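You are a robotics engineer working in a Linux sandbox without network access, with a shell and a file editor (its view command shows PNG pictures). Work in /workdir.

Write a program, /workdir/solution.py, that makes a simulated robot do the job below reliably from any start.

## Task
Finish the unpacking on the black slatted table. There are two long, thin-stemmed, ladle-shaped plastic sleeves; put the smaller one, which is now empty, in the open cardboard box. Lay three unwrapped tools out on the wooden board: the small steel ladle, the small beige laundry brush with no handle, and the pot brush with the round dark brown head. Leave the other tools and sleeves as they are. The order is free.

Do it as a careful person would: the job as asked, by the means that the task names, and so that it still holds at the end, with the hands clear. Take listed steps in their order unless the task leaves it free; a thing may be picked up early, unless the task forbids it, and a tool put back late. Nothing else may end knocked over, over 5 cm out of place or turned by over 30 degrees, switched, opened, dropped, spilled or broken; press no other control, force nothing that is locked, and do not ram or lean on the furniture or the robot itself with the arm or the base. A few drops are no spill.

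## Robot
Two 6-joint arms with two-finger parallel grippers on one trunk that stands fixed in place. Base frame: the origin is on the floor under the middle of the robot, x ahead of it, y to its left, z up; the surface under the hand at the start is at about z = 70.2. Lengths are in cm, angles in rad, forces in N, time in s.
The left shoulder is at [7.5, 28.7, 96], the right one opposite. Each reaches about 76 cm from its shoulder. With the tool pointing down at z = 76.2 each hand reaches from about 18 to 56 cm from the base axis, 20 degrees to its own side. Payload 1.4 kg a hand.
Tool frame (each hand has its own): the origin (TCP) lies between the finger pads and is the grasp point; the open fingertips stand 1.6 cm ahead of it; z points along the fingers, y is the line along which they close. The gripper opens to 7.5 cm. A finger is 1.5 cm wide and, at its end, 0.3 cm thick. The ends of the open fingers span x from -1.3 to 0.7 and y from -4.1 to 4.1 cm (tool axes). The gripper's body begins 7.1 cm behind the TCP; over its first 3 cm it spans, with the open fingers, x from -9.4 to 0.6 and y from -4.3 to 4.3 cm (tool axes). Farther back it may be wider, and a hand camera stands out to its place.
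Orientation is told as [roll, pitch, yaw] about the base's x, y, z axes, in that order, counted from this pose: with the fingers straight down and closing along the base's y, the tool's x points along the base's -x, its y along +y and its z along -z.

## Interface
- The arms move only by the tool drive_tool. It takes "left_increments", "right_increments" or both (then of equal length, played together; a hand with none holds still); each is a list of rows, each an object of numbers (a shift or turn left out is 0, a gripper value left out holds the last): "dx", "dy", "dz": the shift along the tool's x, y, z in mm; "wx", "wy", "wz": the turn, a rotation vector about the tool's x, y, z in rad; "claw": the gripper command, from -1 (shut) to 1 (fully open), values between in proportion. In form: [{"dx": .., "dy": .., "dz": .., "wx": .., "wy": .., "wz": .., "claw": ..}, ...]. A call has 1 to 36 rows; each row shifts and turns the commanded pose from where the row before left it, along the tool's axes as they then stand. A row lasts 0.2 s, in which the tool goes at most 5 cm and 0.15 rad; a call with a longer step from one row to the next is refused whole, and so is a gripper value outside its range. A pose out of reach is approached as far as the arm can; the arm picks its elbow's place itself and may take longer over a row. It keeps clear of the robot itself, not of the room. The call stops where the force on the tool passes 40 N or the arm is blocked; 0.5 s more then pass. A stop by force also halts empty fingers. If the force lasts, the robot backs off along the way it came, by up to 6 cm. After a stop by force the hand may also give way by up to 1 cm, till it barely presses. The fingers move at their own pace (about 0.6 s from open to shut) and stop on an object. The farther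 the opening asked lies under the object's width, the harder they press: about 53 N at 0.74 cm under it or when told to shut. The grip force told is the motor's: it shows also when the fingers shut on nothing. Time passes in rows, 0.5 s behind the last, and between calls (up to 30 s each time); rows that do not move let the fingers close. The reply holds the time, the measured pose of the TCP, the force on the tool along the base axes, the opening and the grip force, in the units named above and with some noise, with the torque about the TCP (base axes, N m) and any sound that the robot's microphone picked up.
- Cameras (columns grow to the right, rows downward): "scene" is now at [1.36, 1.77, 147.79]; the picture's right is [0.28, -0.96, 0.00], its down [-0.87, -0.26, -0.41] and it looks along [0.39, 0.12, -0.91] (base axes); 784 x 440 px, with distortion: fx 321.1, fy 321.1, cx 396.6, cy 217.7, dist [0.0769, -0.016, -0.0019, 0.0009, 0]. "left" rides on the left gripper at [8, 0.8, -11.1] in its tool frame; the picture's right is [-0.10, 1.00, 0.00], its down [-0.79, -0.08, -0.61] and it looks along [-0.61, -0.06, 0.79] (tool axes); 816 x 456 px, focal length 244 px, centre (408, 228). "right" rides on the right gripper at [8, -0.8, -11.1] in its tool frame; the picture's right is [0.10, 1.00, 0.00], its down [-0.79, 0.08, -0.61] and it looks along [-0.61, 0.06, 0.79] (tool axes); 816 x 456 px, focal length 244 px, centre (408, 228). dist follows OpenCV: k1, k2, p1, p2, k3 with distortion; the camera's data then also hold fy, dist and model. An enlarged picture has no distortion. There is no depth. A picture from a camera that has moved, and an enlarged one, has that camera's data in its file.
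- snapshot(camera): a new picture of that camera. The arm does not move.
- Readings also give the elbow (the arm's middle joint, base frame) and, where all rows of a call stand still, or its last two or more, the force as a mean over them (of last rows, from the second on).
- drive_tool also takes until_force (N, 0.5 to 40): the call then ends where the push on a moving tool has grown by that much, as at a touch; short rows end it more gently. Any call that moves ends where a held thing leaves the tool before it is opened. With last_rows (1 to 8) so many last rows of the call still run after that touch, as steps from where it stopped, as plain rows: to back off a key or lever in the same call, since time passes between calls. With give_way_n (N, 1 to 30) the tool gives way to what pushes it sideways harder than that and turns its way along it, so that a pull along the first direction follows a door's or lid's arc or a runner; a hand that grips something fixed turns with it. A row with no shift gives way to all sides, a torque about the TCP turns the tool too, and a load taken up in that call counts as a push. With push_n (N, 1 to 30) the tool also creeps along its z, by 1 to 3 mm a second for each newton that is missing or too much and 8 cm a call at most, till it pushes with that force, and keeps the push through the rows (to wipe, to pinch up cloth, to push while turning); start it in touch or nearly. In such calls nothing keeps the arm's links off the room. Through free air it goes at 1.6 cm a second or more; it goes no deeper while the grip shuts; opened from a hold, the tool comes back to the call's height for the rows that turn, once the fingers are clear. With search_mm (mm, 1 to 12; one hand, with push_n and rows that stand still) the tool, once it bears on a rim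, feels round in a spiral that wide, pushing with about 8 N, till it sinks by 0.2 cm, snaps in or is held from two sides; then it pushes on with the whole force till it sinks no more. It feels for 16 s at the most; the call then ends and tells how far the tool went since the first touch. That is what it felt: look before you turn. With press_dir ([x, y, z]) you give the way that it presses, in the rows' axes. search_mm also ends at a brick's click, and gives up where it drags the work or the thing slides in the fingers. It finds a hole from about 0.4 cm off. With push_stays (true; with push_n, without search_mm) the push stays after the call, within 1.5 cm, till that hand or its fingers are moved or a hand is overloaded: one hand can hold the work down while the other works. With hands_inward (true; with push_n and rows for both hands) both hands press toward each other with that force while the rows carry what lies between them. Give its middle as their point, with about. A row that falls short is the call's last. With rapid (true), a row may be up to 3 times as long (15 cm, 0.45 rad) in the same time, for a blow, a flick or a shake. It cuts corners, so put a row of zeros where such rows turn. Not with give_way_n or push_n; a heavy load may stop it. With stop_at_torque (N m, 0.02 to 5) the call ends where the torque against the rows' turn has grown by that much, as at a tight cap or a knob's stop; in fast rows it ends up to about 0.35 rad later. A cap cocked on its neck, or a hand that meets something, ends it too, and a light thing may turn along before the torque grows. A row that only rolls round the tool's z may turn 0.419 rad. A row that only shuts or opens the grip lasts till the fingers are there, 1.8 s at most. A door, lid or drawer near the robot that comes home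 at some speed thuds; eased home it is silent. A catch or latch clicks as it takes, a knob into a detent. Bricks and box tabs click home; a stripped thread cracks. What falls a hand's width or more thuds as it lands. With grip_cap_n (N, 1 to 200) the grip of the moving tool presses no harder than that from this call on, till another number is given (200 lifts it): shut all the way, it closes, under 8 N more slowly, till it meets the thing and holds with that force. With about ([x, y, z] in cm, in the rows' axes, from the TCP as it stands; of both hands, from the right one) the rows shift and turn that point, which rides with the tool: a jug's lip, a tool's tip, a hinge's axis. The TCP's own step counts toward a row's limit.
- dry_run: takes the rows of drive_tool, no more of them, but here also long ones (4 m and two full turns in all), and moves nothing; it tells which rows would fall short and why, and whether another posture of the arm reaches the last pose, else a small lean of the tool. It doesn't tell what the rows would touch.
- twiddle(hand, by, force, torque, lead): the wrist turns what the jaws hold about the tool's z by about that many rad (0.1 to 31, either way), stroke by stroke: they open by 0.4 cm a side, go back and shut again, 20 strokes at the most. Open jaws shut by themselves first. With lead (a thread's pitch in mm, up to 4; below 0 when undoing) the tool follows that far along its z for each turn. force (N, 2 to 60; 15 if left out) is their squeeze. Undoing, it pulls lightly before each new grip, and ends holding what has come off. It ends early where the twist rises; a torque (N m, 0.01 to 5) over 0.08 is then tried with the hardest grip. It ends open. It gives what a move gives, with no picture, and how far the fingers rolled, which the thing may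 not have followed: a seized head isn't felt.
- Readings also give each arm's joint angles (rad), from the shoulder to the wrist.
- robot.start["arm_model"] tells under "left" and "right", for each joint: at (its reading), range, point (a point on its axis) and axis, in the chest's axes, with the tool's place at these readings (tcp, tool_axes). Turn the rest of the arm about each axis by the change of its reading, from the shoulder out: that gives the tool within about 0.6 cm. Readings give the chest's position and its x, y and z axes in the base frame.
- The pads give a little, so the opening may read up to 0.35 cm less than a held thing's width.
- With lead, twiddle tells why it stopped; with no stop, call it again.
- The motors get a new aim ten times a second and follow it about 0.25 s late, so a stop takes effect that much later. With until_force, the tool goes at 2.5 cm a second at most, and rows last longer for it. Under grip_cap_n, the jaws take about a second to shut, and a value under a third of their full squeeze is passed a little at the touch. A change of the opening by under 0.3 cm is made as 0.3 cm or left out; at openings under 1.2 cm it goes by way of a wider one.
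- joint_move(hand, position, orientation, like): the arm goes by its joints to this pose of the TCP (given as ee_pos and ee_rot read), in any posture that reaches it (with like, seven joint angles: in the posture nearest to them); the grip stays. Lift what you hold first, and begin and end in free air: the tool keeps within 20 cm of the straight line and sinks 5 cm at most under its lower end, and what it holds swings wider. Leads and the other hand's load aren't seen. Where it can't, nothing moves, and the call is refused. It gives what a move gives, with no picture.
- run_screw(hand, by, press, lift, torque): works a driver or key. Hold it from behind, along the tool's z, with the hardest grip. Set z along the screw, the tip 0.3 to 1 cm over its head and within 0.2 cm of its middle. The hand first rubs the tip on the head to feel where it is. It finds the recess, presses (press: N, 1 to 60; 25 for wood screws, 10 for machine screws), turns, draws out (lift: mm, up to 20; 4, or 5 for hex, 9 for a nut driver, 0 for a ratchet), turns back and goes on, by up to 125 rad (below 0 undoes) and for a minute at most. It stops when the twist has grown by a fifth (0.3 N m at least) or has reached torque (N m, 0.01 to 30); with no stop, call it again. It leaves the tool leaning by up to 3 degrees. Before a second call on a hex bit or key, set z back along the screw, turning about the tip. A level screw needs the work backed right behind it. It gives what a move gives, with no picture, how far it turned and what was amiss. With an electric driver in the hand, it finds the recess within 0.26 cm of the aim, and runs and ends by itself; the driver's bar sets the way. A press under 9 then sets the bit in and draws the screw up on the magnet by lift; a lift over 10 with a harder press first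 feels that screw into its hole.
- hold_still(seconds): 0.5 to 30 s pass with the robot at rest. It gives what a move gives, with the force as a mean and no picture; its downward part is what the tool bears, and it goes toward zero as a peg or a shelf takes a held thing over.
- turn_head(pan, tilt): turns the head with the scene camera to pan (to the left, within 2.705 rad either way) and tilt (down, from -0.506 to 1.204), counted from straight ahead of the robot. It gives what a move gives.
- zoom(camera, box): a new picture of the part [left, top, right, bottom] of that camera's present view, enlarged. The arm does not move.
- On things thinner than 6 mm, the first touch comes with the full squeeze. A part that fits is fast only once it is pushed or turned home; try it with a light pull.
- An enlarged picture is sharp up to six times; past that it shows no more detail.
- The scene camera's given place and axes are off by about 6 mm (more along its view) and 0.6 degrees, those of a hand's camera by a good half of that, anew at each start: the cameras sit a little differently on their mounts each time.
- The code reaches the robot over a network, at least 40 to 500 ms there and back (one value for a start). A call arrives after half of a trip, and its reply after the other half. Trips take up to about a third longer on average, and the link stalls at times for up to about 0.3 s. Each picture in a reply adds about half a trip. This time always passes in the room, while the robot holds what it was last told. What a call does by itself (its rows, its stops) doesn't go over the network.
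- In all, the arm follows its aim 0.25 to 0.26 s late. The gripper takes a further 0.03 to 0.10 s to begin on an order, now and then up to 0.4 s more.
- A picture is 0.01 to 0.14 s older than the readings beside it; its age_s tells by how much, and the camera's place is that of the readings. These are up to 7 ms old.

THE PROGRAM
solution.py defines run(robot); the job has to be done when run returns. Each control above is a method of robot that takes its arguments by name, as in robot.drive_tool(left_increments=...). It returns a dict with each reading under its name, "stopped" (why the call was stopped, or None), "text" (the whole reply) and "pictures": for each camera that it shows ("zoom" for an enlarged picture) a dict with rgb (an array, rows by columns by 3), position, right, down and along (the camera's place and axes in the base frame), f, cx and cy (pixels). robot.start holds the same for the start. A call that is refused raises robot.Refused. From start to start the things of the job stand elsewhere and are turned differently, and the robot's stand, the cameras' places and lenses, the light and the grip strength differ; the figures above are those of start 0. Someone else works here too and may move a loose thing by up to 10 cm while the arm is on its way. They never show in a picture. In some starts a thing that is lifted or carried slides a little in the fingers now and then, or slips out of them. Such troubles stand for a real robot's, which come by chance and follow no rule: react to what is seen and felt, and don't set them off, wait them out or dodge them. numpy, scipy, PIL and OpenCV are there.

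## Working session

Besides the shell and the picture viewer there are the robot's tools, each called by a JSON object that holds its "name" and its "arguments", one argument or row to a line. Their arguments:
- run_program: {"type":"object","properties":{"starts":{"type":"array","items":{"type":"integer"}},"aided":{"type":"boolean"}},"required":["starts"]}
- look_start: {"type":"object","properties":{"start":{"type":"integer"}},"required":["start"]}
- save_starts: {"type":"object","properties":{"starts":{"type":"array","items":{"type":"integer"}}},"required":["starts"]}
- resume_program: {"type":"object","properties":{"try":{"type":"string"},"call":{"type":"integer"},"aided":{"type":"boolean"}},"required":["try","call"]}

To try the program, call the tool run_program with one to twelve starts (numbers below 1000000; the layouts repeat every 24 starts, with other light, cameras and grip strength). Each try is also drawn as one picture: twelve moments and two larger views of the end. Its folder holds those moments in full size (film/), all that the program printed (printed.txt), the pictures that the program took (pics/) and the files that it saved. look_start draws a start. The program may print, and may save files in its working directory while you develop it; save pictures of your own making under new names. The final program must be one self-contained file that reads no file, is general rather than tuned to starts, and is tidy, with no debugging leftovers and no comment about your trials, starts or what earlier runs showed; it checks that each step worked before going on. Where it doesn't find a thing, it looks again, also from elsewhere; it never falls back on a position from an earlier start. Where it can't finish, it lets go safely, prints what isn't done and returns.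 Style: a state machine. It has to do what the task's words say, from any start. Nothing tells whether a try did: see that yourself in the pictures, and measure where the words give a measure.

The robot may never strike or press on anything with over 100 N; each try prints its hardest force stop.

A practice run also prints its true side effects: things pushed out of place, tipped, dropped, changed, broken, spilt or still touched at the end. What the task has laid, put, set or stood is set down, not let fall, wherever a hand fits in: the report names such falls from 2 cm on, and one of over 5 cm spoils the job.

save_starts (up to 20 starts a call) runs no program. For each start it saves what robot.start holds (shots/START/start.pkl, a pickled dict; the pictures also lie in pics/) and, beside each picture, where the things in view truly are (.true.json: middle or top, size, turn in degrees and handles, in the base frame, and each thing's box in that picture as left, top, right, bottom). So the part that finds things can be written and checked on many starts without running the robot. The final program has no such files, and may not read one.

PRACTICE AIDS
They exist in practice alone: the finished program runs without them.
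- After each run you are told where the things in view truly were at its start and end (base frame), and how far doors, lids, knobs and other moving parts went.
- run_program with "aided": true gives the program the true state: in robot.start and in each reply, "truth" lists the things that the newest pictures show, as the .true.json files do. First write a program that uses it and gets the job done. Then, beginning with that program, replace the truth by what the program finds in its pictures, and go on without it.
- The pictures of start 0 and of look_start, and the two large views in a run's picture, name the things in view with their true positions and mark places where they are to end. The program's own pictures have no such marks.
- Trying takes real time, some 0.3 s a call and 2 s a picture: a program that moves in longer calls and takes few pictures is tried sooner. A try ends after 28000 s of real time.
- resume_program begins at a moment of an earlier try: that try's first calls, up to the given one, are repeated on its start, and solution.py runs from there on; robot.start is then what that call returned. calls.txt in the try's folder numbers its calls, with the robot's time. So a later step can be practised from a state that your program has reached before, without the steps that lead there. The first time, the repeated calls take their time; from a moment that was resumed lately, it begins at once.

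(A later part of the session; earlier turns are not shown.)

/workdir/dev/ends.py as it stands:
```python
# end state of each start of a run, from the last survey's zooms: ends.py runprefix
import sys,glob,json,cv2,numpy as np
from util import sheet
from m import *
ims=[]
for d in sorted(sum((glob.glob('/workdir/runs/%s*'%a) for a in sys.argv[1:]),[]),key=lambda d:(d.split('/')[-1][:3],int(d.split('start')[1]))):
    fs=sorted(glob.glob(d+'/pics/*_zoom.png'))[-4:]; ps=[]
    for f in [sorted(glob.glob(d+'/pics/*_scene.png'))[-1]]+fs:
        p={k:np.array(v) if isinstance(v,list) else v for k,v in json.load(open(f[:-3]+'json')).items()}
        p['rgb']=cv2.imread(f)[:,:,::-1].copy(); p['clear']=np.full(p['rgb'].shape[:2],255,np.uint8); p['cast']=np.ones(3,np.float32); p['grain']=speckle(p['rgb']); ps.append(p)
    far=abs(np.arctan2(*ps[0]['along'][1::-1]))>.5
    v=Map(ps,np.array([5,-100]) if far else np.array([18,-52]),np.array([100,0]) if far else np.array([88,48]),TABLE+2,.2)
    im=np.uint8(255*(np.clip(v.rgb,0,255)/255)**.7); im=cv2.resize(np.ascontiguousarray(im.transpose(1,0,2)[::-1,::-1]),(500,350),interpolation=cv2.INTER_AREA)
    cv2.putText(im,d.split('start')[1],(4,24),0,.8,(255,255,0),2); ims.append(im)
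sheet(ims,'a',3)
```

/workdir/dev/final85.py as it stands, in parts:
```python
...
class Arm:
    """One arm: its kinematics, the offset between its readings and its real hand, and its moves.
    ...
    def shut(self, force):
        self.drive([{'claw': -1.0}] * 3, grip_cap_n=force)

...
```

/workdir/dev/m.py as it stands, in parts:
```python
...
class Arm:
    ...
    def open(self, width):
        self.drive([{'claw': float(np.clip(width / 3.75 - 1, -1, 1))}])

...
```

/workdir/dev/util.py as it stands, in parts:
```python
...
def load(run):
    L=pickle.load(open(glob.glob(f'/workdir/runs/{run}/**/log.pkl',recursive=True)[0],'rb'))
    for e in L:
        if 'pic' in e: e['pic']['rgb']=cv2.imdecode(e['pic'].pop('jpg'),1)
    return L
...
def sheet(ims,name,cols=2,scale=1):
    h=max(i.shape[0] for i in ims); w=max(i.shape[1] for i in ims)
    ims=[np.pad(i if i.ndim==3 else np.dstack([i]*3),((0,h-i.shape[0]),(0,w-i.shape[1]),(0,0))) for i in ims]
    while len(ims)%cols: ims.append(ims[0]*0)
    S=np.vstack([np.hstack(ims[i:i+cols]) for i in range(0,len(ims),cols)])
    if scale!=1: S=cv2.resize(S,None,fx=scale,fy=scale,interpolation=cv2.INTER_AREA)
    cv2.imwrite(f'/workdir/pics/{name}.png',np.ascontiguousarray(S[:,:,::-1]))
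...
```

{"name": "run_program", "arguments": {
  "starts": [172,174,176,178,180,182,186,188,190,192,194,265]
}}

```text
start 172: the program ran to its end; ended at 331 s after 180 calls; force stops 0; side effects: none; picture: runs/086_start172/film.png
truly, at the start (base frame, cm): sauce ladle sleeve middle [59.9, -3.5, 70.9]; dispatch carton middle [37.3, 12.5, 76.7], turned -178.0 degrees; sauce ladle middle [29.0, -10.5, 70.6], turned -16.0 degrees; wooden board middle [40.0, -28.0, 71.3], turned 0.0 degrees; laundry brush middle [66.4, -22.5, 71.4], turned -175.0 degrees; coir pot brush middle [77.7, 27.1, 74.6], turned 16.0 degrees; paper cup middle [55.5, -40.0, 75.8], turned -90.0 degrees
truly, at the end (base frame, cm): sauce ladle sleeve middle [37.3, 12.8, 71.7]; dispatch carton middle [37.2, 12.5, 76.7], turned -178.0 degrees; sauce ladle middle [39.0, -27.5, 73.0], turned 37.0 degrees; wooden board middle [40.0, -28.0, 71.3], turned 0.0 degrees; laundry brush middle [32.9, -24.4, 73.6], turned 138.0 degrees; coir pot brush middle [42.7, -32.1, 74.0], turned 17.0 degrees
Done: the sleeve is in the box, the tools on the board.

start 174: the program ran to its end; ended at 382 s after 205 calls; force stops 0; side effects: none; picture: runs/086_start174/film.png
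truly, at the start (base frame, cm): sauce ladle sleeve middle [54.9, -8.5, 70.9]; dispatch carton middle [38.6, 17.6, 76.7], turned 88.0 degrees; sauce ladle middle [23.8, -9.9, 70.6], turned 20.0 degrees; wooden board middle [35.0, -33.0, 71.3], turned 0.0 degrees; laundry brush middle [60.6, -35.8, 71.4], turned -75.0 degrees; coir pot brush middle [72.7, 22.1, 74.6], turned 16.0 degrees; paper cup middle [50.5, -45.0, 75.8], turned -90.0 degrees
truly, at the end (base frame, cm): sauce ladle sleeve middle [38.8, 16.4, 71.8]; dispatch carton middle [38.6, 17.6, 76.7], turned 88.0 degrees; sauce ladle middle [37.0, -27.3, 73.0], turned -7.0 degrees; wooden board middle [35.0, -33.0, 71.3], turned 0.0 degrees; laundry brush middle [27.7, -31.9, 73.6], turned -85.0 degrees; coir pot brush middle [35.6, -37.1, 74.0], turned 14.0 degrees; paper cup middle [50.5, -45.0, 75.8], turned -90.0 degrees
Interrupted in carry: stopped in row 9 (right hand): the held thing left the tool; the commanded pose is now the measured one
Done: the sleeve is in the box, the tools on the board.

start 176: the program ran to its end; ended at 442 s after 192 calls; force stops 0; side effects: none; picture: runs/086_start176/film.png
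truly, at the start (base frame, cm): sauce ladle sleeve middle [59.9, -3.5, 70.9]; dispatch carton middle [35.1, 22.7, 76.7], turned -85.0 degrees; sauce ladle middle [28.7, -12.9, 70.6], turned -22.0 degrees; wooden board middle [40.0, -28.0, 71.3], turned 0.0 degrees; laundry brush middle [71.9, -30.7, 71.4], turned 102.0 degrees; coir pot brush middle [77.7, 27.1, 74.6], turned 16.0 degrees; paper cup middle [55.5, -40.0, 75.8], turned -90.0 degrees
truly, at the end (base frame, cm): sauce ladle sleeve middle [35.8, 24.1, 71.9]; dispatch carton middle [35.1, 22.7, 76.7], turned -85.0 degrees; sauce ladle middle [41.4, -22.9, 73.0], turned -6.0 degrees; wooden board middle [40.0, -28.0, 71.3], turned 0.0 degrees; laundry brush middle [33.3, -28.0, 73.6], turned -156.0 degrees; coir pot brush middle [40.3, -32.2, 74.0], turned 14.0 degrees
Done: the sleeve is in the box, the tools on the board.

start 178: the program ran to its end; ended at 322 s after 170 calls; force stops 0; side effects: none; picture: runs/086_start178/film.png
truly, at the start (base frame, cm): sauce ladle sleeve middle [54.9, 1.5, 70.9]; dispatch carton middle [26.9, 21.6, 76.7], turned 90.0 degrees; sauce ladle middle [27.4, -7.2, 70.8], turned -23.0 degrees; wooden board middle [35.0, -23.0, 71.3], turned 0.0 degrees; laundry brush middle [58.9, -17.7, 71.4], turned -113.0 degrees; coir pot brush middle [72.7, 32.1, 74.6], turned 16.0 degrees; paper cup middle [50.5, -35.0, 75.8], turned -90.0 degrees; burnt milk pan middle [57.0, -60.0, 75.1], turned -80.0 degrees; oil dish middle [63.5, -36.5, 72.5], turned -90.0 degrees
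truly, at the end (base frame, cm): sauce ladle sleeve middle [26.6, 22.3, 71.8]; dispatch carton middle [26.9, 21.6, 76.7], turned 90.0 degrees; sauce ladle middle [37.0, -17.6, 73.0], turned -7.0 degrees; wooden board middle [35.0, -23.0, 71.3], turned 0.0 degrees; laundry brush middle [28.4, -22.4, 73.6], turned 17.0 degrees; coir pot brush middle [35.0, -26.6, 74.0], turned 14.0 degrees
Done: the sleeve is in the box, the tools on the board.

start 180: the program ran to its end; ended at 619 s after 320 calls; force stops 0; side effects: none; picture: runs/086_start180/film.png
truly, at the start (base frame, cm): sauce ladle sleeve middle [54.9, -8.5, 70.9]; dispatch carton middle [26.9, 15.4, 76.7], turned -90.0 degrees; sauce ladle middle [31.5, -12.8, 70.8], turned -174.0 degrees; wooden board middle [35.0, -33.0, 71.3], turned 0.0 degrees; laundry brush middle [64.7, -28.0, 71.4], turned 41.0 degrees; coir pot brush middle [72.7, 22.1, 74.6], turned 16.0 degrees; paper cup middle [50.5, -45.0, 75.8], turned -90.0 degrees; flat brush sleeve middle [62.8, -15.0, 71.0]; oil dish middle [63.5, -46.5, 72.5], turned -90.0 degrees; red-handled pot brush middle [70.6, 20.1, 71.6], turned 21.0 degrees; nylon pot brush middle [69.8, 14.8, 73.9], turned 4.0 degrees; skimmer middle [74.2, 12.2, 71.3], turned 15.0 degrees; sisal pot brush middle [70.8, 13.4, 71.9], turned 9.0 degrees; laundry brush sleeve middle [72.3, -8.9, 71.8]; burnt milk pan middle [57.0, -70.0, 75.1], turned -80.0 degrees
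truly, at the end (base frame, cm): sauce ladle sleeve middle [28.3, 15.1, 71.7]; dispatch carton middle [26.9, 15.4, 76.7], turned -90.0 degrees; sauce ladle middle [33.7, -38.1, 73.0], turned 173.0 degrees; wooden board middle [35.0, -33.0, 71.3], turned 0.0 degrees; laundry brush middle [35.1, -33.0, 73.6], turned -32.0 degrees; coir pot brush middle [38.5, -27.9, 74.0], turned -14.0 degrees; paper cup middle [50.5, -45.0, 75.8], turned -90.0 degrees
Interrupted in carry: stopped in row 14 (right hand): the held thing left the tool; the commanded pose is now the measured one
Interrupted in carry: stopped in row 11 (right hand): the held thing left the tool; the commanded pose is now the measured one
Interrupted in grasp: the fingers closed to 0.2 cm on the sleeve
Interrupted in carry: stopped in row 9 (left hand): the held thing left the tool; the commanded pose is now the measured one
Done: the sleeve is in the box, the tools on the board.

start 182: the program ran to its end; ended at 401 s after 220 calls; force stops 0; side effects: none; picture: runs/086_start182/film.png
truly, at the start (base frame, cm): sauce ladle sleeve middle [54.9, 1.5, 70.9]; dispatch carton middle [33.1, 18.9, 76.7], turned -2.0 degrees; sauce ladle middle [28.1, -4.6, 70.8], turned 149.0 degrees; wooden board middle [35.0, -23.0, 71.3], turned 0.0 degrees; laundry brush middle [62.5, -21.0, 71.4], turned -68.0 degrees; coir pot brush middle [72.7, 32.1, 74.6], turned 16.0 degrees; paper cup middle [50.5, -35.0, 75.8], turned -90.0 degrees; oil dish middle [63.5, -36.5, 72.5], turned -90.0 degrees; burnt milk pan middle [57.0, -60.0, 75.1], turned -80.0 degrees
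truly, at the end (base frame, cm): sauce ladle sleeve middle [34.0, 19.4, 71.9]; dispatch carton middle [33.1, 18.9, 76.7], turned -2.0 degrees; sauce ladle middle [35.3, -18.3, 73.0], turned -175.0 degrees; wooden board middle [35.0, -23.0, 71.3], turned 0.0 degrees; laundry brush middle [33.9, -23.5, 73.6], turned -8.0 degrees; coir pot brush middle [38.8, -27.6, 74.0], turned 14.0 degrees
Interrupted in carry: stopped in row 5 (right hand): the held thing left the tool; the commanded pose is now the measured one
Done: the sleeve is in the box, the tools on the board.

start 186: the program ran to its end; ended at 604 s after 303 calls; force stops 0; side effects: brush coir was dropped, not set down; coir pot brush was let fall 6 cm into its place; picture: runs/086_start186/film.png
truly, at the start (base frame, cm): sauce ladle sleeve middle [59.9, -3.5, 70.9]; dispatch carton middle [31.9, 15.1, 76.7], turned -82.0 degrees; sauce ladle middle [46.6, -13.8, 70.8], turned -172.0 degrees; wooden board middle [40.0, -28.0, 71.3], turned 0.0 degrees; laundry brush middle [64.2, -22.3, 71.4], turned -95.0 degrees; coir pot brush middle [77.7, 27.1, 74.6], turned 16.0 degrees; paper cup middle [55.5, -40.0, 75.8], turned -90.0 degrees
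truly, at the end (base frame, cm): sauce ladle sleeve middle [30.9, 17.8, 71.9]; dispatch carton middle [31.9, 15.1, 76.7], turned -82.0 degrees; sauce ladle middle [39.2, -32.2, 73.0], turned 173.0 degrees; wooden board middle [40.0, -28.0, 71.3], turned 0.0 degrees; laundry brush middle [37.4, -26.8, 73.6], turned 162.0 degrees; coir pot brush middle [77.8, 29.5, 72.7], turned 32.0 degrees
Interrupted in grasp: the fingers closed to 0.0 cm on the pot brush
Interrupted in grasp: the fingers closed to 0.0 cm on the pot brush
Interrupted in grasp: the fingers closed to 0.0 cm on the pot brush
Interrupted in grasp: the fingers closed to 0.0 cm on the pot brush
Interrupted in carry: stopped in row 16 (left hand): the held thing left the tool; the commanded pose is now the measured one
Not done: pot brush.

start 188: the program ran to its end; ended at 328 s after 176 calls; force stops 0; side effects: none; picture: runs/086_start188/film.png
truly, at the start (base frame, cm): sauce ladle sleeve middle [59.9, -3.5, 70.9]; dispatch carton middle [36.5, 15.9, 76.7], turned 165.0 degrees; sauce ladle middle [29.3, -7.7, 70.6], turned -8.0 degrees; wooden board middle [40.0, -28.0, 71.3], turned 0.0 degrees; laundry brush middle [66.8, -22.6, 71.4], turned -41.0 degrees; coir pot brush middle [77.7, 27.1, 74.6], turned 16.0 degrees; paper cup middle [55.5, -40.0, 75.8], turned -90.0 degrees
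truly, at the end (base frame, cm): sauce ladle sleeve middle [39.6, 15.2, 71.7]; dispatch carton middle [36.5, 15.9, 76.7], turned 165.0 degrees; sauce ladle middle [41.6, -22.8, 73.0], turned -7.0 degrees; wooden board middle [40.0, -28.0, 71.3], turned 0.0 degrees; laundry brush middle [37.9, -27.8, 73.6], turned -24.0 degrees; coir pot brush middle [43.1, -32.5, 74.0], turned 14.0 degrees
Done: the sleeve is in the box, the tools on the board.

start 190: the program ran to its end; ended at 353 s after 170 calls; force stops 0; side effects: none; picture: runs/086_start190/film.png
truly, at the start (base frame, cm): sauce ladle sleeve middle [59.9, -3.5, 70.9]; dispatch carton middle [34.1, 16.1, 76.7], turned 92.0 degrees; sauce ladle middle [34.0, -12.3, 70.8], turned -21.0 degrees; wooden board middle [40.0, -28.0, 71.3], turned 0.0 degrees; laundry brush middle [68.5, -31.9, 71.4], turned -178.0 degrees; coir pot brush middle [77.7, 27.1, 74.6], turned 16.0 degrees; paper cup middle [55.5, -40.0, 75.8], turned -90.0 degrees
truly, at the end (base frame, cm): sauce ladle sleeve middle [33.4, 18.1, 71.8]; dispatch carton middle [34.1, 16.1, 76.7], turned 92.0 degrees; sauce ladle middle [41.9, -22.9, 73.0], turned -6.0 degrees; wooden board middle [40.0, -28.0, 71.3], turned 0.0 degrees; laundry brush middle [33.3, -27.9, 73.6], turned 169.0 degrees; coir pot brush middle [42.0, -31.7, 74.0], turned 13.0 degrees
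Done: the sleeve is in the box, the tools on the board.

start 192: the program ran to its end; ended at 353 s after 176 calls; force stops 0; side effects: none; picture: runs/086_start192/film.png
truly, at the start (base frame, cm): sauce ladle sleeve middle [59.9, -3.5, 70.9]; dispatch carton middle [34.7, 16.8, 76.7], turned -90.0 degrees; sauce ladle middle [28.4, -12.7, 70.6], turned -1.0 degrees; wooden board middle [40.0, -28.0, 71.3], turned 0.0 degrees; laundry brush middle [61.0, -27.5, 71.4], turned -155.0 degrees; coir pot brush middle [77.7, 27.1, 74.6], turned 16.0 degrees; paper cup middle [55.5, -40.0, 75.8], turned -90.0 degrees
truly, at the end (base frame, cm): sauce ladle sleeve middle [34.8, 19.1, 71.8]; dispatch carton middle [34.7, 16.8, 76.7], turned -90.0 degrees; sauce ladle middle [41.7, -22.4, 73.0], turned -6.0 degrees; wooden board middle [40.0, -28.0, 71.3], turned 0.0 degrees; laundry brush middle [33.3, -27.5, 73.6], turned 160.0 degrees; coir pot brush middle [40.9, -30.9, 74.0], turned 13.0 degrees
Done: the sleeve is in the box, the tools on the board.

start 194: the program ran to its end; ended at 334 s after 171 calls; force stops 0; side effects: none; picture: runs/086_start194/film.png
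truly, at the start (base frame, cm): sauce ladle sleeve middle [54.9, -3.5, 70.9]; dispatch carton middle [29.7, 16.8, 76.7], turned -90.0 degrees; sauce ladle middle [29.5, -14.2, 70.8], turned 180.0 degrees; wooden board middle [35.0, -28.0, 71.3], turned 0.0 degrees; laundry brush middle [57.7, -28.2, 71.4], turned -120.0 degrees; coir pot brush middle [72.7, 27.1, 74.6], turned 16.0 degrees; paper cup middle [50.5, -40.0, 75.8], turned -90.0 degrees
truly, at the end (base frame, cm): sauce ladle sleeve middle [31.6, 17.9, 71.8]; dispatch carton middle [29.7, 16.8, 76.7], turned -90.0 degrees; sauce ladle middle [34.4, -32.6, 73.0], turned 174.0 degrees; wooden board middle [35.0, -28.0, 71.3], turned 0.0 degrees; laundry brush middle [32.8, -27.2, 73.6], turned 165.0 degrees; coir pot brush middle [38.5, -22.6, 74.0], turned -21.0 degrees
Done: the sleeve is in the box, the tools on the board.

start 265: the program ran to its end; ended at 487 s after 187 calls; force stops 0; side effects: none; picture: runs/086_start265/film.png
truly, at the start (base frame, cm): sauce ladle sleeve middle [45.0, -40.1, 70.9]; dispatch carton middle [48.7, -76.2, 76.7], turned -128.0 degrees; sauce ladle middle [71.6, -58.3, 70.5], turned 134.0 degrees; wooden board middle [76.4, -36.8, 71.3], turned 135.0 degrees; laundry brush middle [47.9, -20.4, 71.4], turned -36.0 degrees; coir pot brush middle [10.8, -49.1, 74.6], turned 151.0 degrees; laundry brush sleeve middle [33.0, -27.5, 71.8]; ladle sleeve middle [26.4, -30.2, 71.1]; laundry brush middle [32.6, -27.2, 71.4], turned 137.0 degrees; nylon pot brush middle [17.9, -46.0, 73.9], turned 139.0 degrees; wok turner middle [17.7, -36.0, 71.1], turned 145.0 degrees; shoe brush sleeve middle [24.7, -13.8, 71.4]; shoe brush middle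 [22.9, -15.1, 71.9], turned 126.0 degrees; flat brush middle [43.8, -29.6, 71.5], turned 124.0 degrees; skimmer middle [16.7, -41.0, 71.3], turned 150.0 degrees; sisal pot brush middle [18.2, -44.2, 71.9], turned 144.0 degrees
truly, at the end (base frame, cm): sauce ladle sleeve middle [52.8, -75.6, 71.6]; dispatch carton middle [48.7, -76.2, 76.7], turned -128.0 degrees; sauce ladle middle [75.9, -35.9, 73.0], turned 168.0 degrees; wooden board middle [76.4, -36.8, 71.3], turned 135.0 degrees; laundry brush middle [73.9, -29.3, 73.6], turned 3.0 degrees; coir pot brush middle [75.8, -41.2, 74.0], turned -18.0 degrees; red-handled pot brush middle [13.7, -49.1, 71.6], turned 157.0 degrees; nylon pot brush middle [17.9, -46.0, 73.9], turned 139.0 degrees; sisal pot brush middle [18.2, -44.2, 71.9], turned 144.0 degrees; skimmer middle [16.7, -41.0, 71.3], turned 150.0 degrees; wok turner middle [17.7, -36.0, 71.1], turned 145.0 degrees
Done: the sleeve is in the box, the tools on the board.
```

```bash
cd /workdir/dev; python ends.py 085; cp ../pics/a.png ../pics/ends085.png; python ends.py 086; cp ../pics/a.png ../pics/ends086.png; cmp ../solution.py final85.py && echo unchanged
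```

```text
unchanged
```

View /workdir/pics/ends085.png

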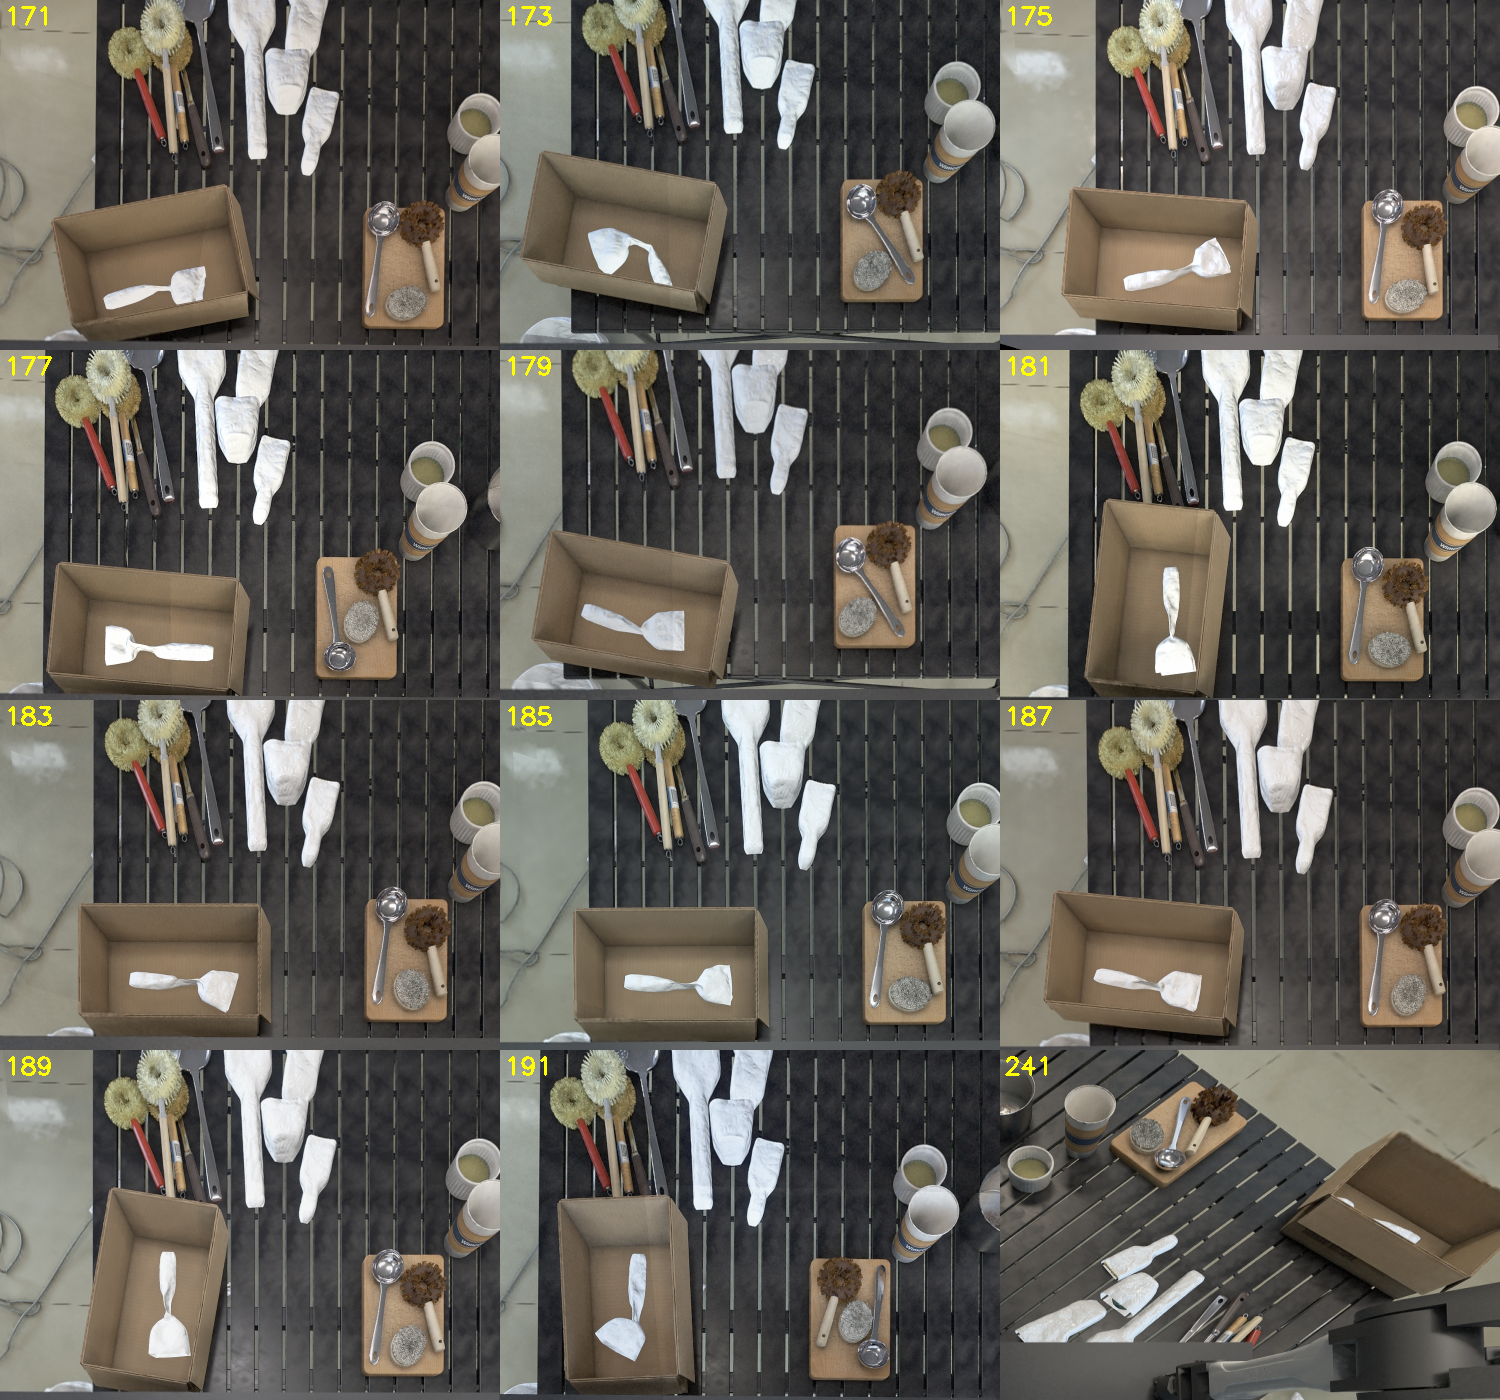

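View /workdir/pics/ends086.png

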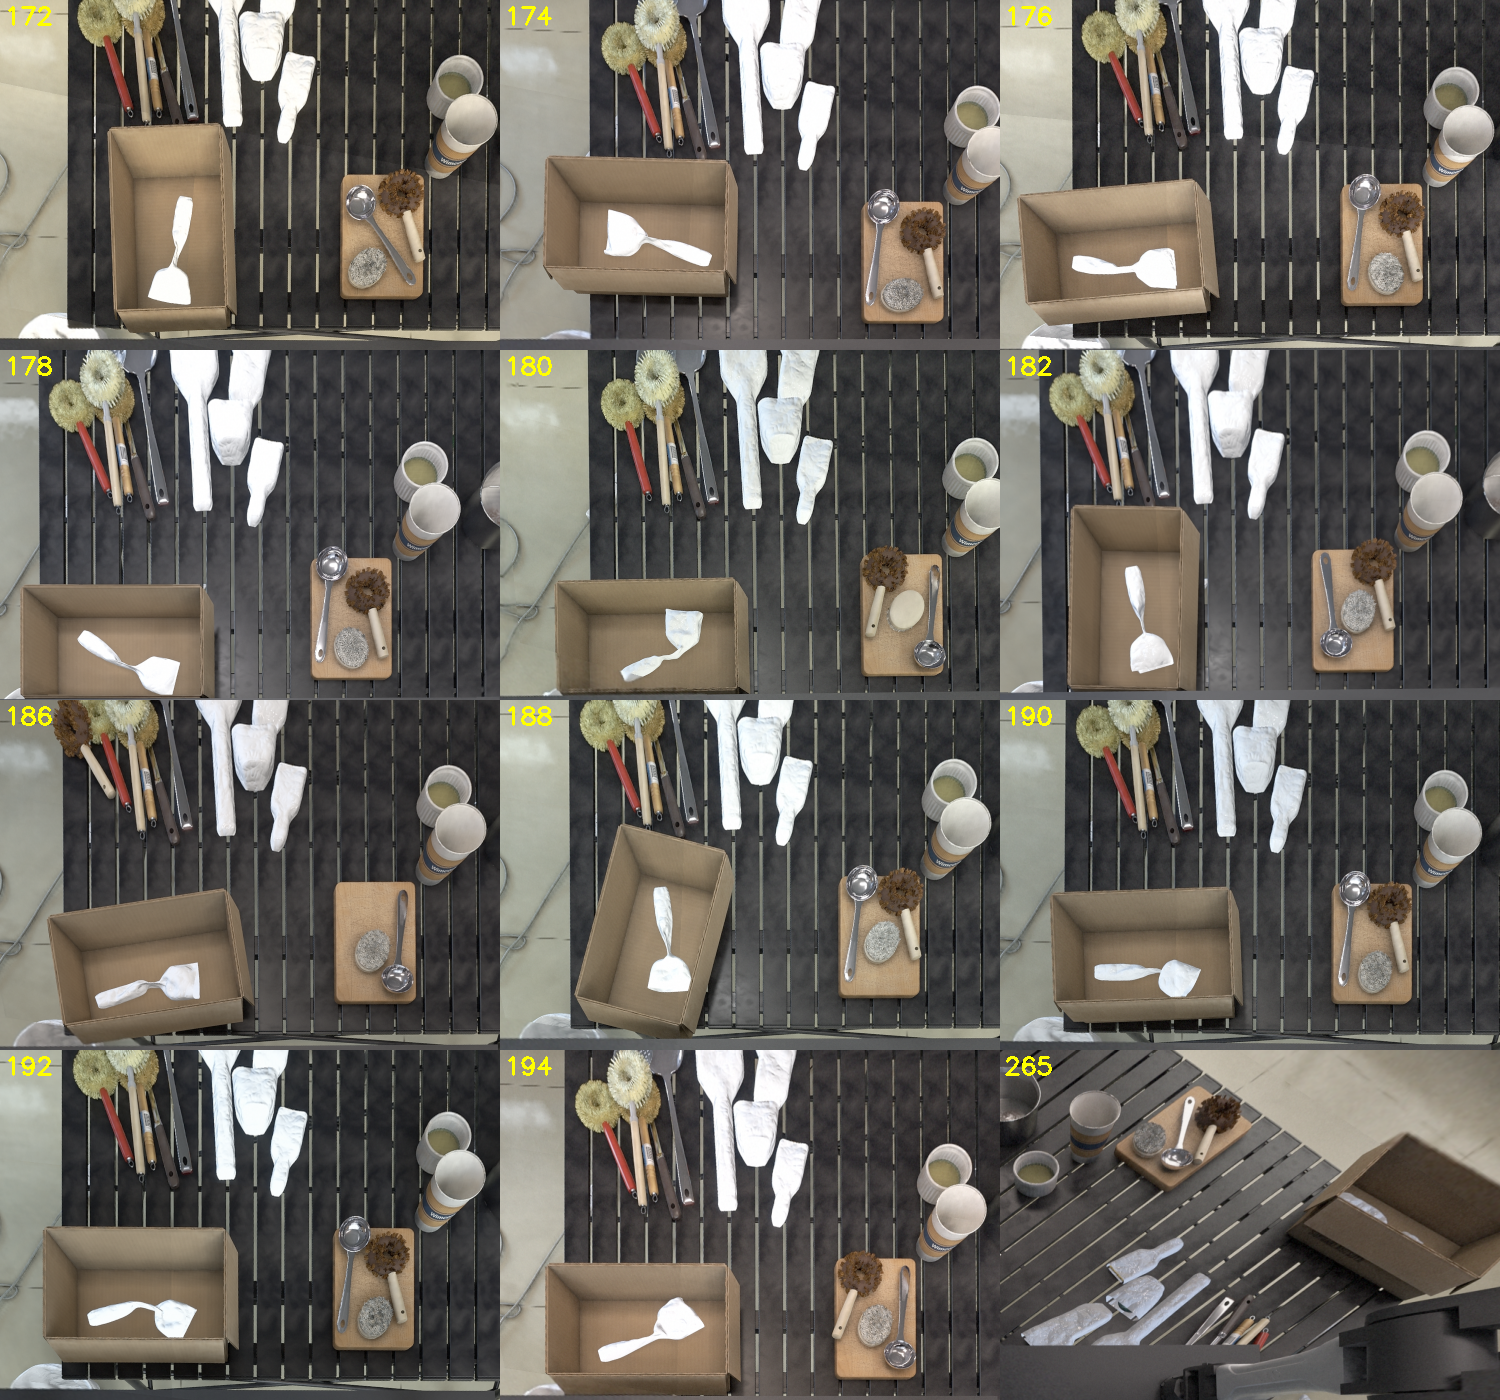

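```bash
cd /workdir/runs/086_start186; ls pics | grep png | tr '\n' ' '; echo; awk 'NR>=105' calls.txt | awk '{printf "%s:%s ", $1, substr($4,1,2)}'; ls film; cd ../../dev; cat > t48.py <<'EOF'
import glob,cv2,json,numpy as np
from util import sheet
ims=[]
for f in sorted(glob.glob('/workdir/runs/086_start186/pics/*_left.png'))[2:]:
    j=json.load(open(f[:-3]+'json')); print(f[-12:],np.round(j['position'],1),np.round(j['along'],2))
    im=cv2.imread(f)[60:360,220:600,::-1].copy(); cv2.putText(im,f[-12:-9],(2,16),0,.6,(255,255,0)); ims.append(im)
sheet(ims[:16],'a',4)
EOF
python t48.py
```

```text
000_left.png 000_right.png 000_scene.png 005_scene.png 010_left.png 015_right.png 018_scene.png 019_zoom.png 020_zoom.png 021_scene.png 022_zoom.png 023_zoom.png 024_zoom.png 025_zoom.png 031_right.png 035_right.png 053_scene.png 054_zoom.png 055_zoom.png 056_zoom.png 057_zoom.png 062_right.png 066_right.png 080_scene.png 084_scene.png 089_scene.png 090_zoom.png 091_zoom.png 092_zoom.png 093_zoom.png 098_right.png 101_right.png 105_right.png 110_right.png 121_scene.png 124_scene.png 128_scene.png 129_zoom.png 130_zoom.png 131_zoom.png 132_zoom.png 137_right.png 141_right.png 156_scene.png 162_scene.png 166_right.png 170_scene.png 171_zoom.png 172_zoom.png 173_zoom.png 174_zoom.png 178_left.png 183_left.png 187_left.png 200_scene.png 201_zoom.png 202_zoom.png 203_zoom.png 204_zoom.png 208_left.png 212_left.png 225_scene.png 226_zoom.png 227_zoom.png 228_zoom.png 229_zoom.png 233_left.png 237_left.png 248_scene.png 249_zoom.png 250_zoom.png 251_zoom.png 252_zoom.png 256_left.png 260_left.png 270_scene.png 271_zoom.png 272_zoom.png 273_zoom.png 274_zoom.png 279_left.png 283_left.png 287_left.png 300_scene.png 301_zoom.png 302_zoom.png 303_zoom.png 304_zoom.png 309_left.png 311_scene.png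 312_zoom.png 313_zoom.png 314_zoom.png 315_zoom.png 320_left.png 322_scene.png 323_zoom.png 324_zoom.png 325_zoom.png 326_zoom.png 330_left.png 333_scene.png 334_zoom.png 335_zoom.png 336_zoom.png 337_zoom.png 
105:sn 106:dr 107:dr 108:dr 109:sn 110:zo 111:zo 112:zo 113:zo 114:dr 115:dr 116:dr 117:sn 118:dr 119:dr 120:dr 121:sn 122:dr 123:dr 124:dr 125:dr 126:dr 127:dr 128:dr 129:dr 130:dr 131:dr 132:dr 133:dr 134:sn 135:dr 136:dr 137:dr 138:dr 139:dr 140:sn 141:dr 142:dr 143:dr 144:sn 145:dr 146:dr 147:sn 148:zo 149:zo 150:zo 151:zo 152:dr 153:dr 154:dr 155:sn 156:dr 157:dr 158:dr 159:sn 160:dr 161:dr 162:dr 163:sn 164:dr 165:dr 166:dr 167:dr 168:dr 169:dr 170:dr 171:dr 172:dr 173:dr 174:dr 175:sn 176:zo 177:zo 178:zo 179:zo 180:dr 181:dr 182:dr 183:sn 184:dr 185:dr 186:dr 187:sn 188:dr 189:dr 190:dr 191:dr 192:dr 193:dr 194:dr 195:dr 196:dr 197:dr 198:sn 199:zo 200:zo 201:zo 202:zo 203:dr 204:dr 205:dr 206:sn 207:dr 208:dr 209:dr 210:sn 211:dr 212:dr 213:dr 214:dr 215:dr 216:dr 217:dr 218:dr 219:dr 220:sn 221:zo 222:zo 223:zo 224:zo 225:dr 226:dr 227:dr 228:sn 229:dr 230:dr 231:dr 232:sn 233:dr 234:dr 235:dr 236:dr 237:dr 238:dr 239:dr 240:dr 241:sn 242:zo 243:zo 244:zo 245:zo 246:dr 247:dr 248:dr 249:sn 250:dr 251:dr 252:dr 253:sn 254:dr 255:dr 256:dr 257:sn 258:dr 259:dr 260:dr 261:dr 262:dr 263:dr 264:dr 265:ho 266:dr 267:dr 268:dr 269:sn 270:zo 271:zo 272:zo 273:zo 274:dr 275:dr 276:dr 277:sn 278:dr 279:sn 280:zo 281:zo 282:zo 283:zo 284:dr 285:dr 286:dr 287:sn 288:dr 289:sn 290:zo 291:zo 292:zo 293:zo 294:dr 295:dr 296:dr 297:sn 298:dr 299:sn 300:zo 301:zo 302:zo 303:zo 00_0s.png
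01_36s.png
02_96s.png
03_139s.png
04_174s.png
05_219s.png
06_260s.png
07_334s.png
08_428s.png
09_512s.png
10_567s.png
11_604s.png
178_left.png [60.1 25.3 80.4] [0.99 0.15 0.06]
183_left.png [58.4 22.6 78.3] [0.98 0.2  0.06]
187_left.png [59.2 22.8 78.9] [0.98 0.2  0.07]
208_left.png [59.6 26.4 80.4] [ 0.99  0.1  -0.01]
212_left.png [58.7 24.5 78. ] [ 0.99  0.14 -0.01]
233_left.png [61.  27.2 79.6] [1.   0.07 0.06]
237_left.png [59.  24.7 77.3] [0.99 0.11 0.07]
256_left.png [61.7 27.2 79.6] [0.99 0.08 0.06]
260_left.png [61.  25.2 77.8] [0.99 0.11 0.08]
279_left.png [62.4 28.2 78.9] [1.   0.02 0.07]
283_left.png [61.  27.  77.4] [1.   0.04 0.07]
287_left.png [60.9 26.4 77.5] [1.   0.04 0.08]
309_left.png [61.2 24.  78.6] [0.93 0.36 0.06]
320_left.png [61.2 24.  78.4] [0.93 0.36 0.06]
330_left.png [61.2 24.  78.4] [0.93 0.36 0.06]
```

View /workdir/pics/a.png

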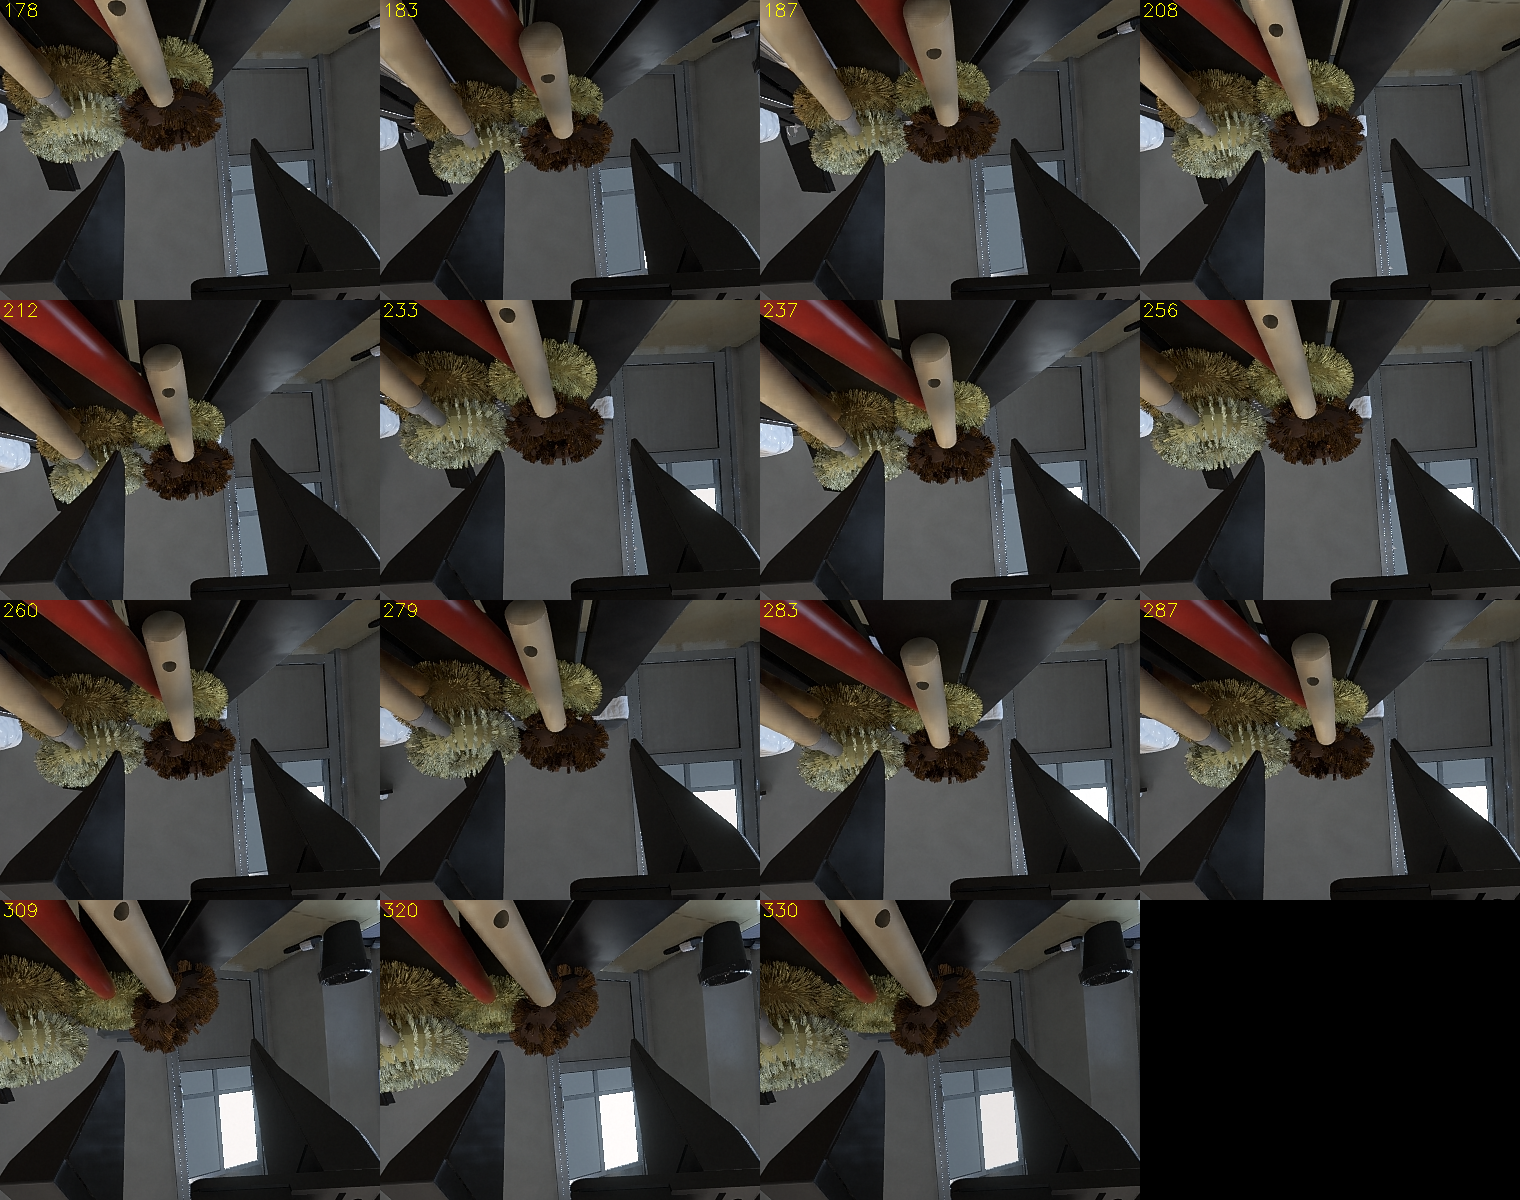

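```bash
cd /workdir; sed -n '163,175p;187,198p' runs/086_start186/calls.txt | tr '\n' ';'; cat > dev/x3.py <<'EOF'

def run(robot):
    arm = Arm(robot, 'left')
    def show(tag, r):
        print(tag, {k: r.get(k) for k in ('left_ee_pos', 'left_ee_rot', 'left_force', 'left_opening', 'left_joint angles')})
    def truth():
        for t in robot.snapshot(camera='left').get('truth') or []:
            if t['name'] == 'coir pot brush': print('   ', t)
    show('start', robot.start); truth()
    arm.shut(40); print(arm.opening, arm.read[0]); truth()
EOF
cat dev/final85.py dev/x3.py > solution.py
```

```text
163 296.6 s snapshot;164 298.0 s drive_tool;165 298.8 s drive_tool;166 299.7 s drive_tool;167 300.9 s drive_tool;168 302.6 s drive_tool;169 303.4 s drive_tool;170 304.2 s drive_tool;171 306.5 s drive_tool;172 307.9 s drive_tool;173 310.0 s drive_tool;174 317.0 s drive_tool;175 317.1 s snapshot;187 333.8 s snapshot;188 335.3 s drive_tool;189 336.4 s drive_tool;190 337.3 s drive_tool;191 339.1 s drive_tool;192 341.0 s drive_tool;193 342.0 s drive_tool;194 344.1 s drive_tool;195 345.1 s drive_tool;196 347.1 s drive_tool;197 354.0 s drive_tool;198 354.2 s snapshot;
```

{"name": "resume_program", "arguments": {
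  "try": "086_start186",
  "call": 170,
  "aided": true
}}

```text
start 186: the program ran to its end; ended at 307 s after 3 calls; force stops 0; side effects: none; picture: runs/087_start186/film.png
truly, at the start (base frame, cm): sauce ladle sleeve middle [59.9, -3.5, 70.9]; dispatch carton middle [31.9, 15.1, 76.7], turned -82.0 degrees; sauce ladle middle [46.6, -13.8, 70.8], turned -172.0 degrees; wooden board middle [40.0, -28.0, 71.3], turned 0.0 degrees; laundry brush middle [64.2, -22.3, 71.4], turned -95.0 degrees; coir pot brush middle [77.7, 27.1, 74.6], turned 16.0 degrees; paper cup middle [55.5, -40.0, 75.8], turned -90.0 degrees
truly, at the end (base frame, cm): sauce ladle sleeve middle [30.9, 17.8, 71.9]; dispatch carton middle [31.9, 15.1, 76.7], turned -82.0 degrees; sauce ladle middle [39.2, -32.2, 73.0], turned 173.0 degrees; wooden board middle [40.0, -28.0, 71.3], turned 0.0 degrees; laundry brush middle [37.4, -26.8, 73.6], turned 162.0 degrees; coir pot brush middle [78.0, 27.3, 74.4], turned 15.0 degrees; red-handled pot brush middle [75.7, 24.9, 71.6], turned 23.0 degrees; nylon pot brush middle [74.8, 19.8, 73.9], turned 4.0 degrees; sisal pot brush middle [75.8, 18.4, 71.9], turned 9.0 degrees; skimmer middle [79.2, 17.1, 71.3], turned 15.0 degrees; wok turner middle [82.0, 12.9, 71.1], turned 10.0 degrees; ladle sleeve middle [79.9, 2.7, 71.1]; laundry brush sleeve middle [77.3, -3.9, 71.8]; flat brush sleeve middle [67.8, -10.0, 71.0]; shoe brush sleeve middle [92.8, -7.7, 71.4]
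start {'left_ee_pos': [72.76, 25.75, 75.66], 'left_ee_rot': [0.016, -0.981, 0.253], 'left_force': [-6.2, 1.1, 2.1], 'left_opening': 3.42, 'left_joint angles': [0.131, 1.288, 0.0, 0.949, -0.037, 1.902, 0.223]}
    {'name': 'coir pot brush', 'centre': [77.7, 27.1, 74.6], 'size': [17.5, 8.0, 3.3], 'yaw': 16.0, 'tilt': 17, 'foot_top_z': [70.4, 78.8]}
0.0 [73.1  25.69 76.06]
    {'name': 'coir pot brush', 'centre': [78.0, 27.3, 74.4], 'size': [17.5, 8.0, 3.3], 'yaw': 15.0, 'tilt': 23, 'foot_top_z': [69.2, 79.6]}
```

```bash
cd /workdir && cp dev/final85.py solution.py; cd dev; python - <<'EOF'
import glob,cv2
from util import sheet
sheet([cv2.imread(f)[:,:,::-1].copy() for f in sorted(glob.glob('/workdir/runs/087*/pics/*_left.png'))],'a',2)
EOF
```

```text
(no output)
```

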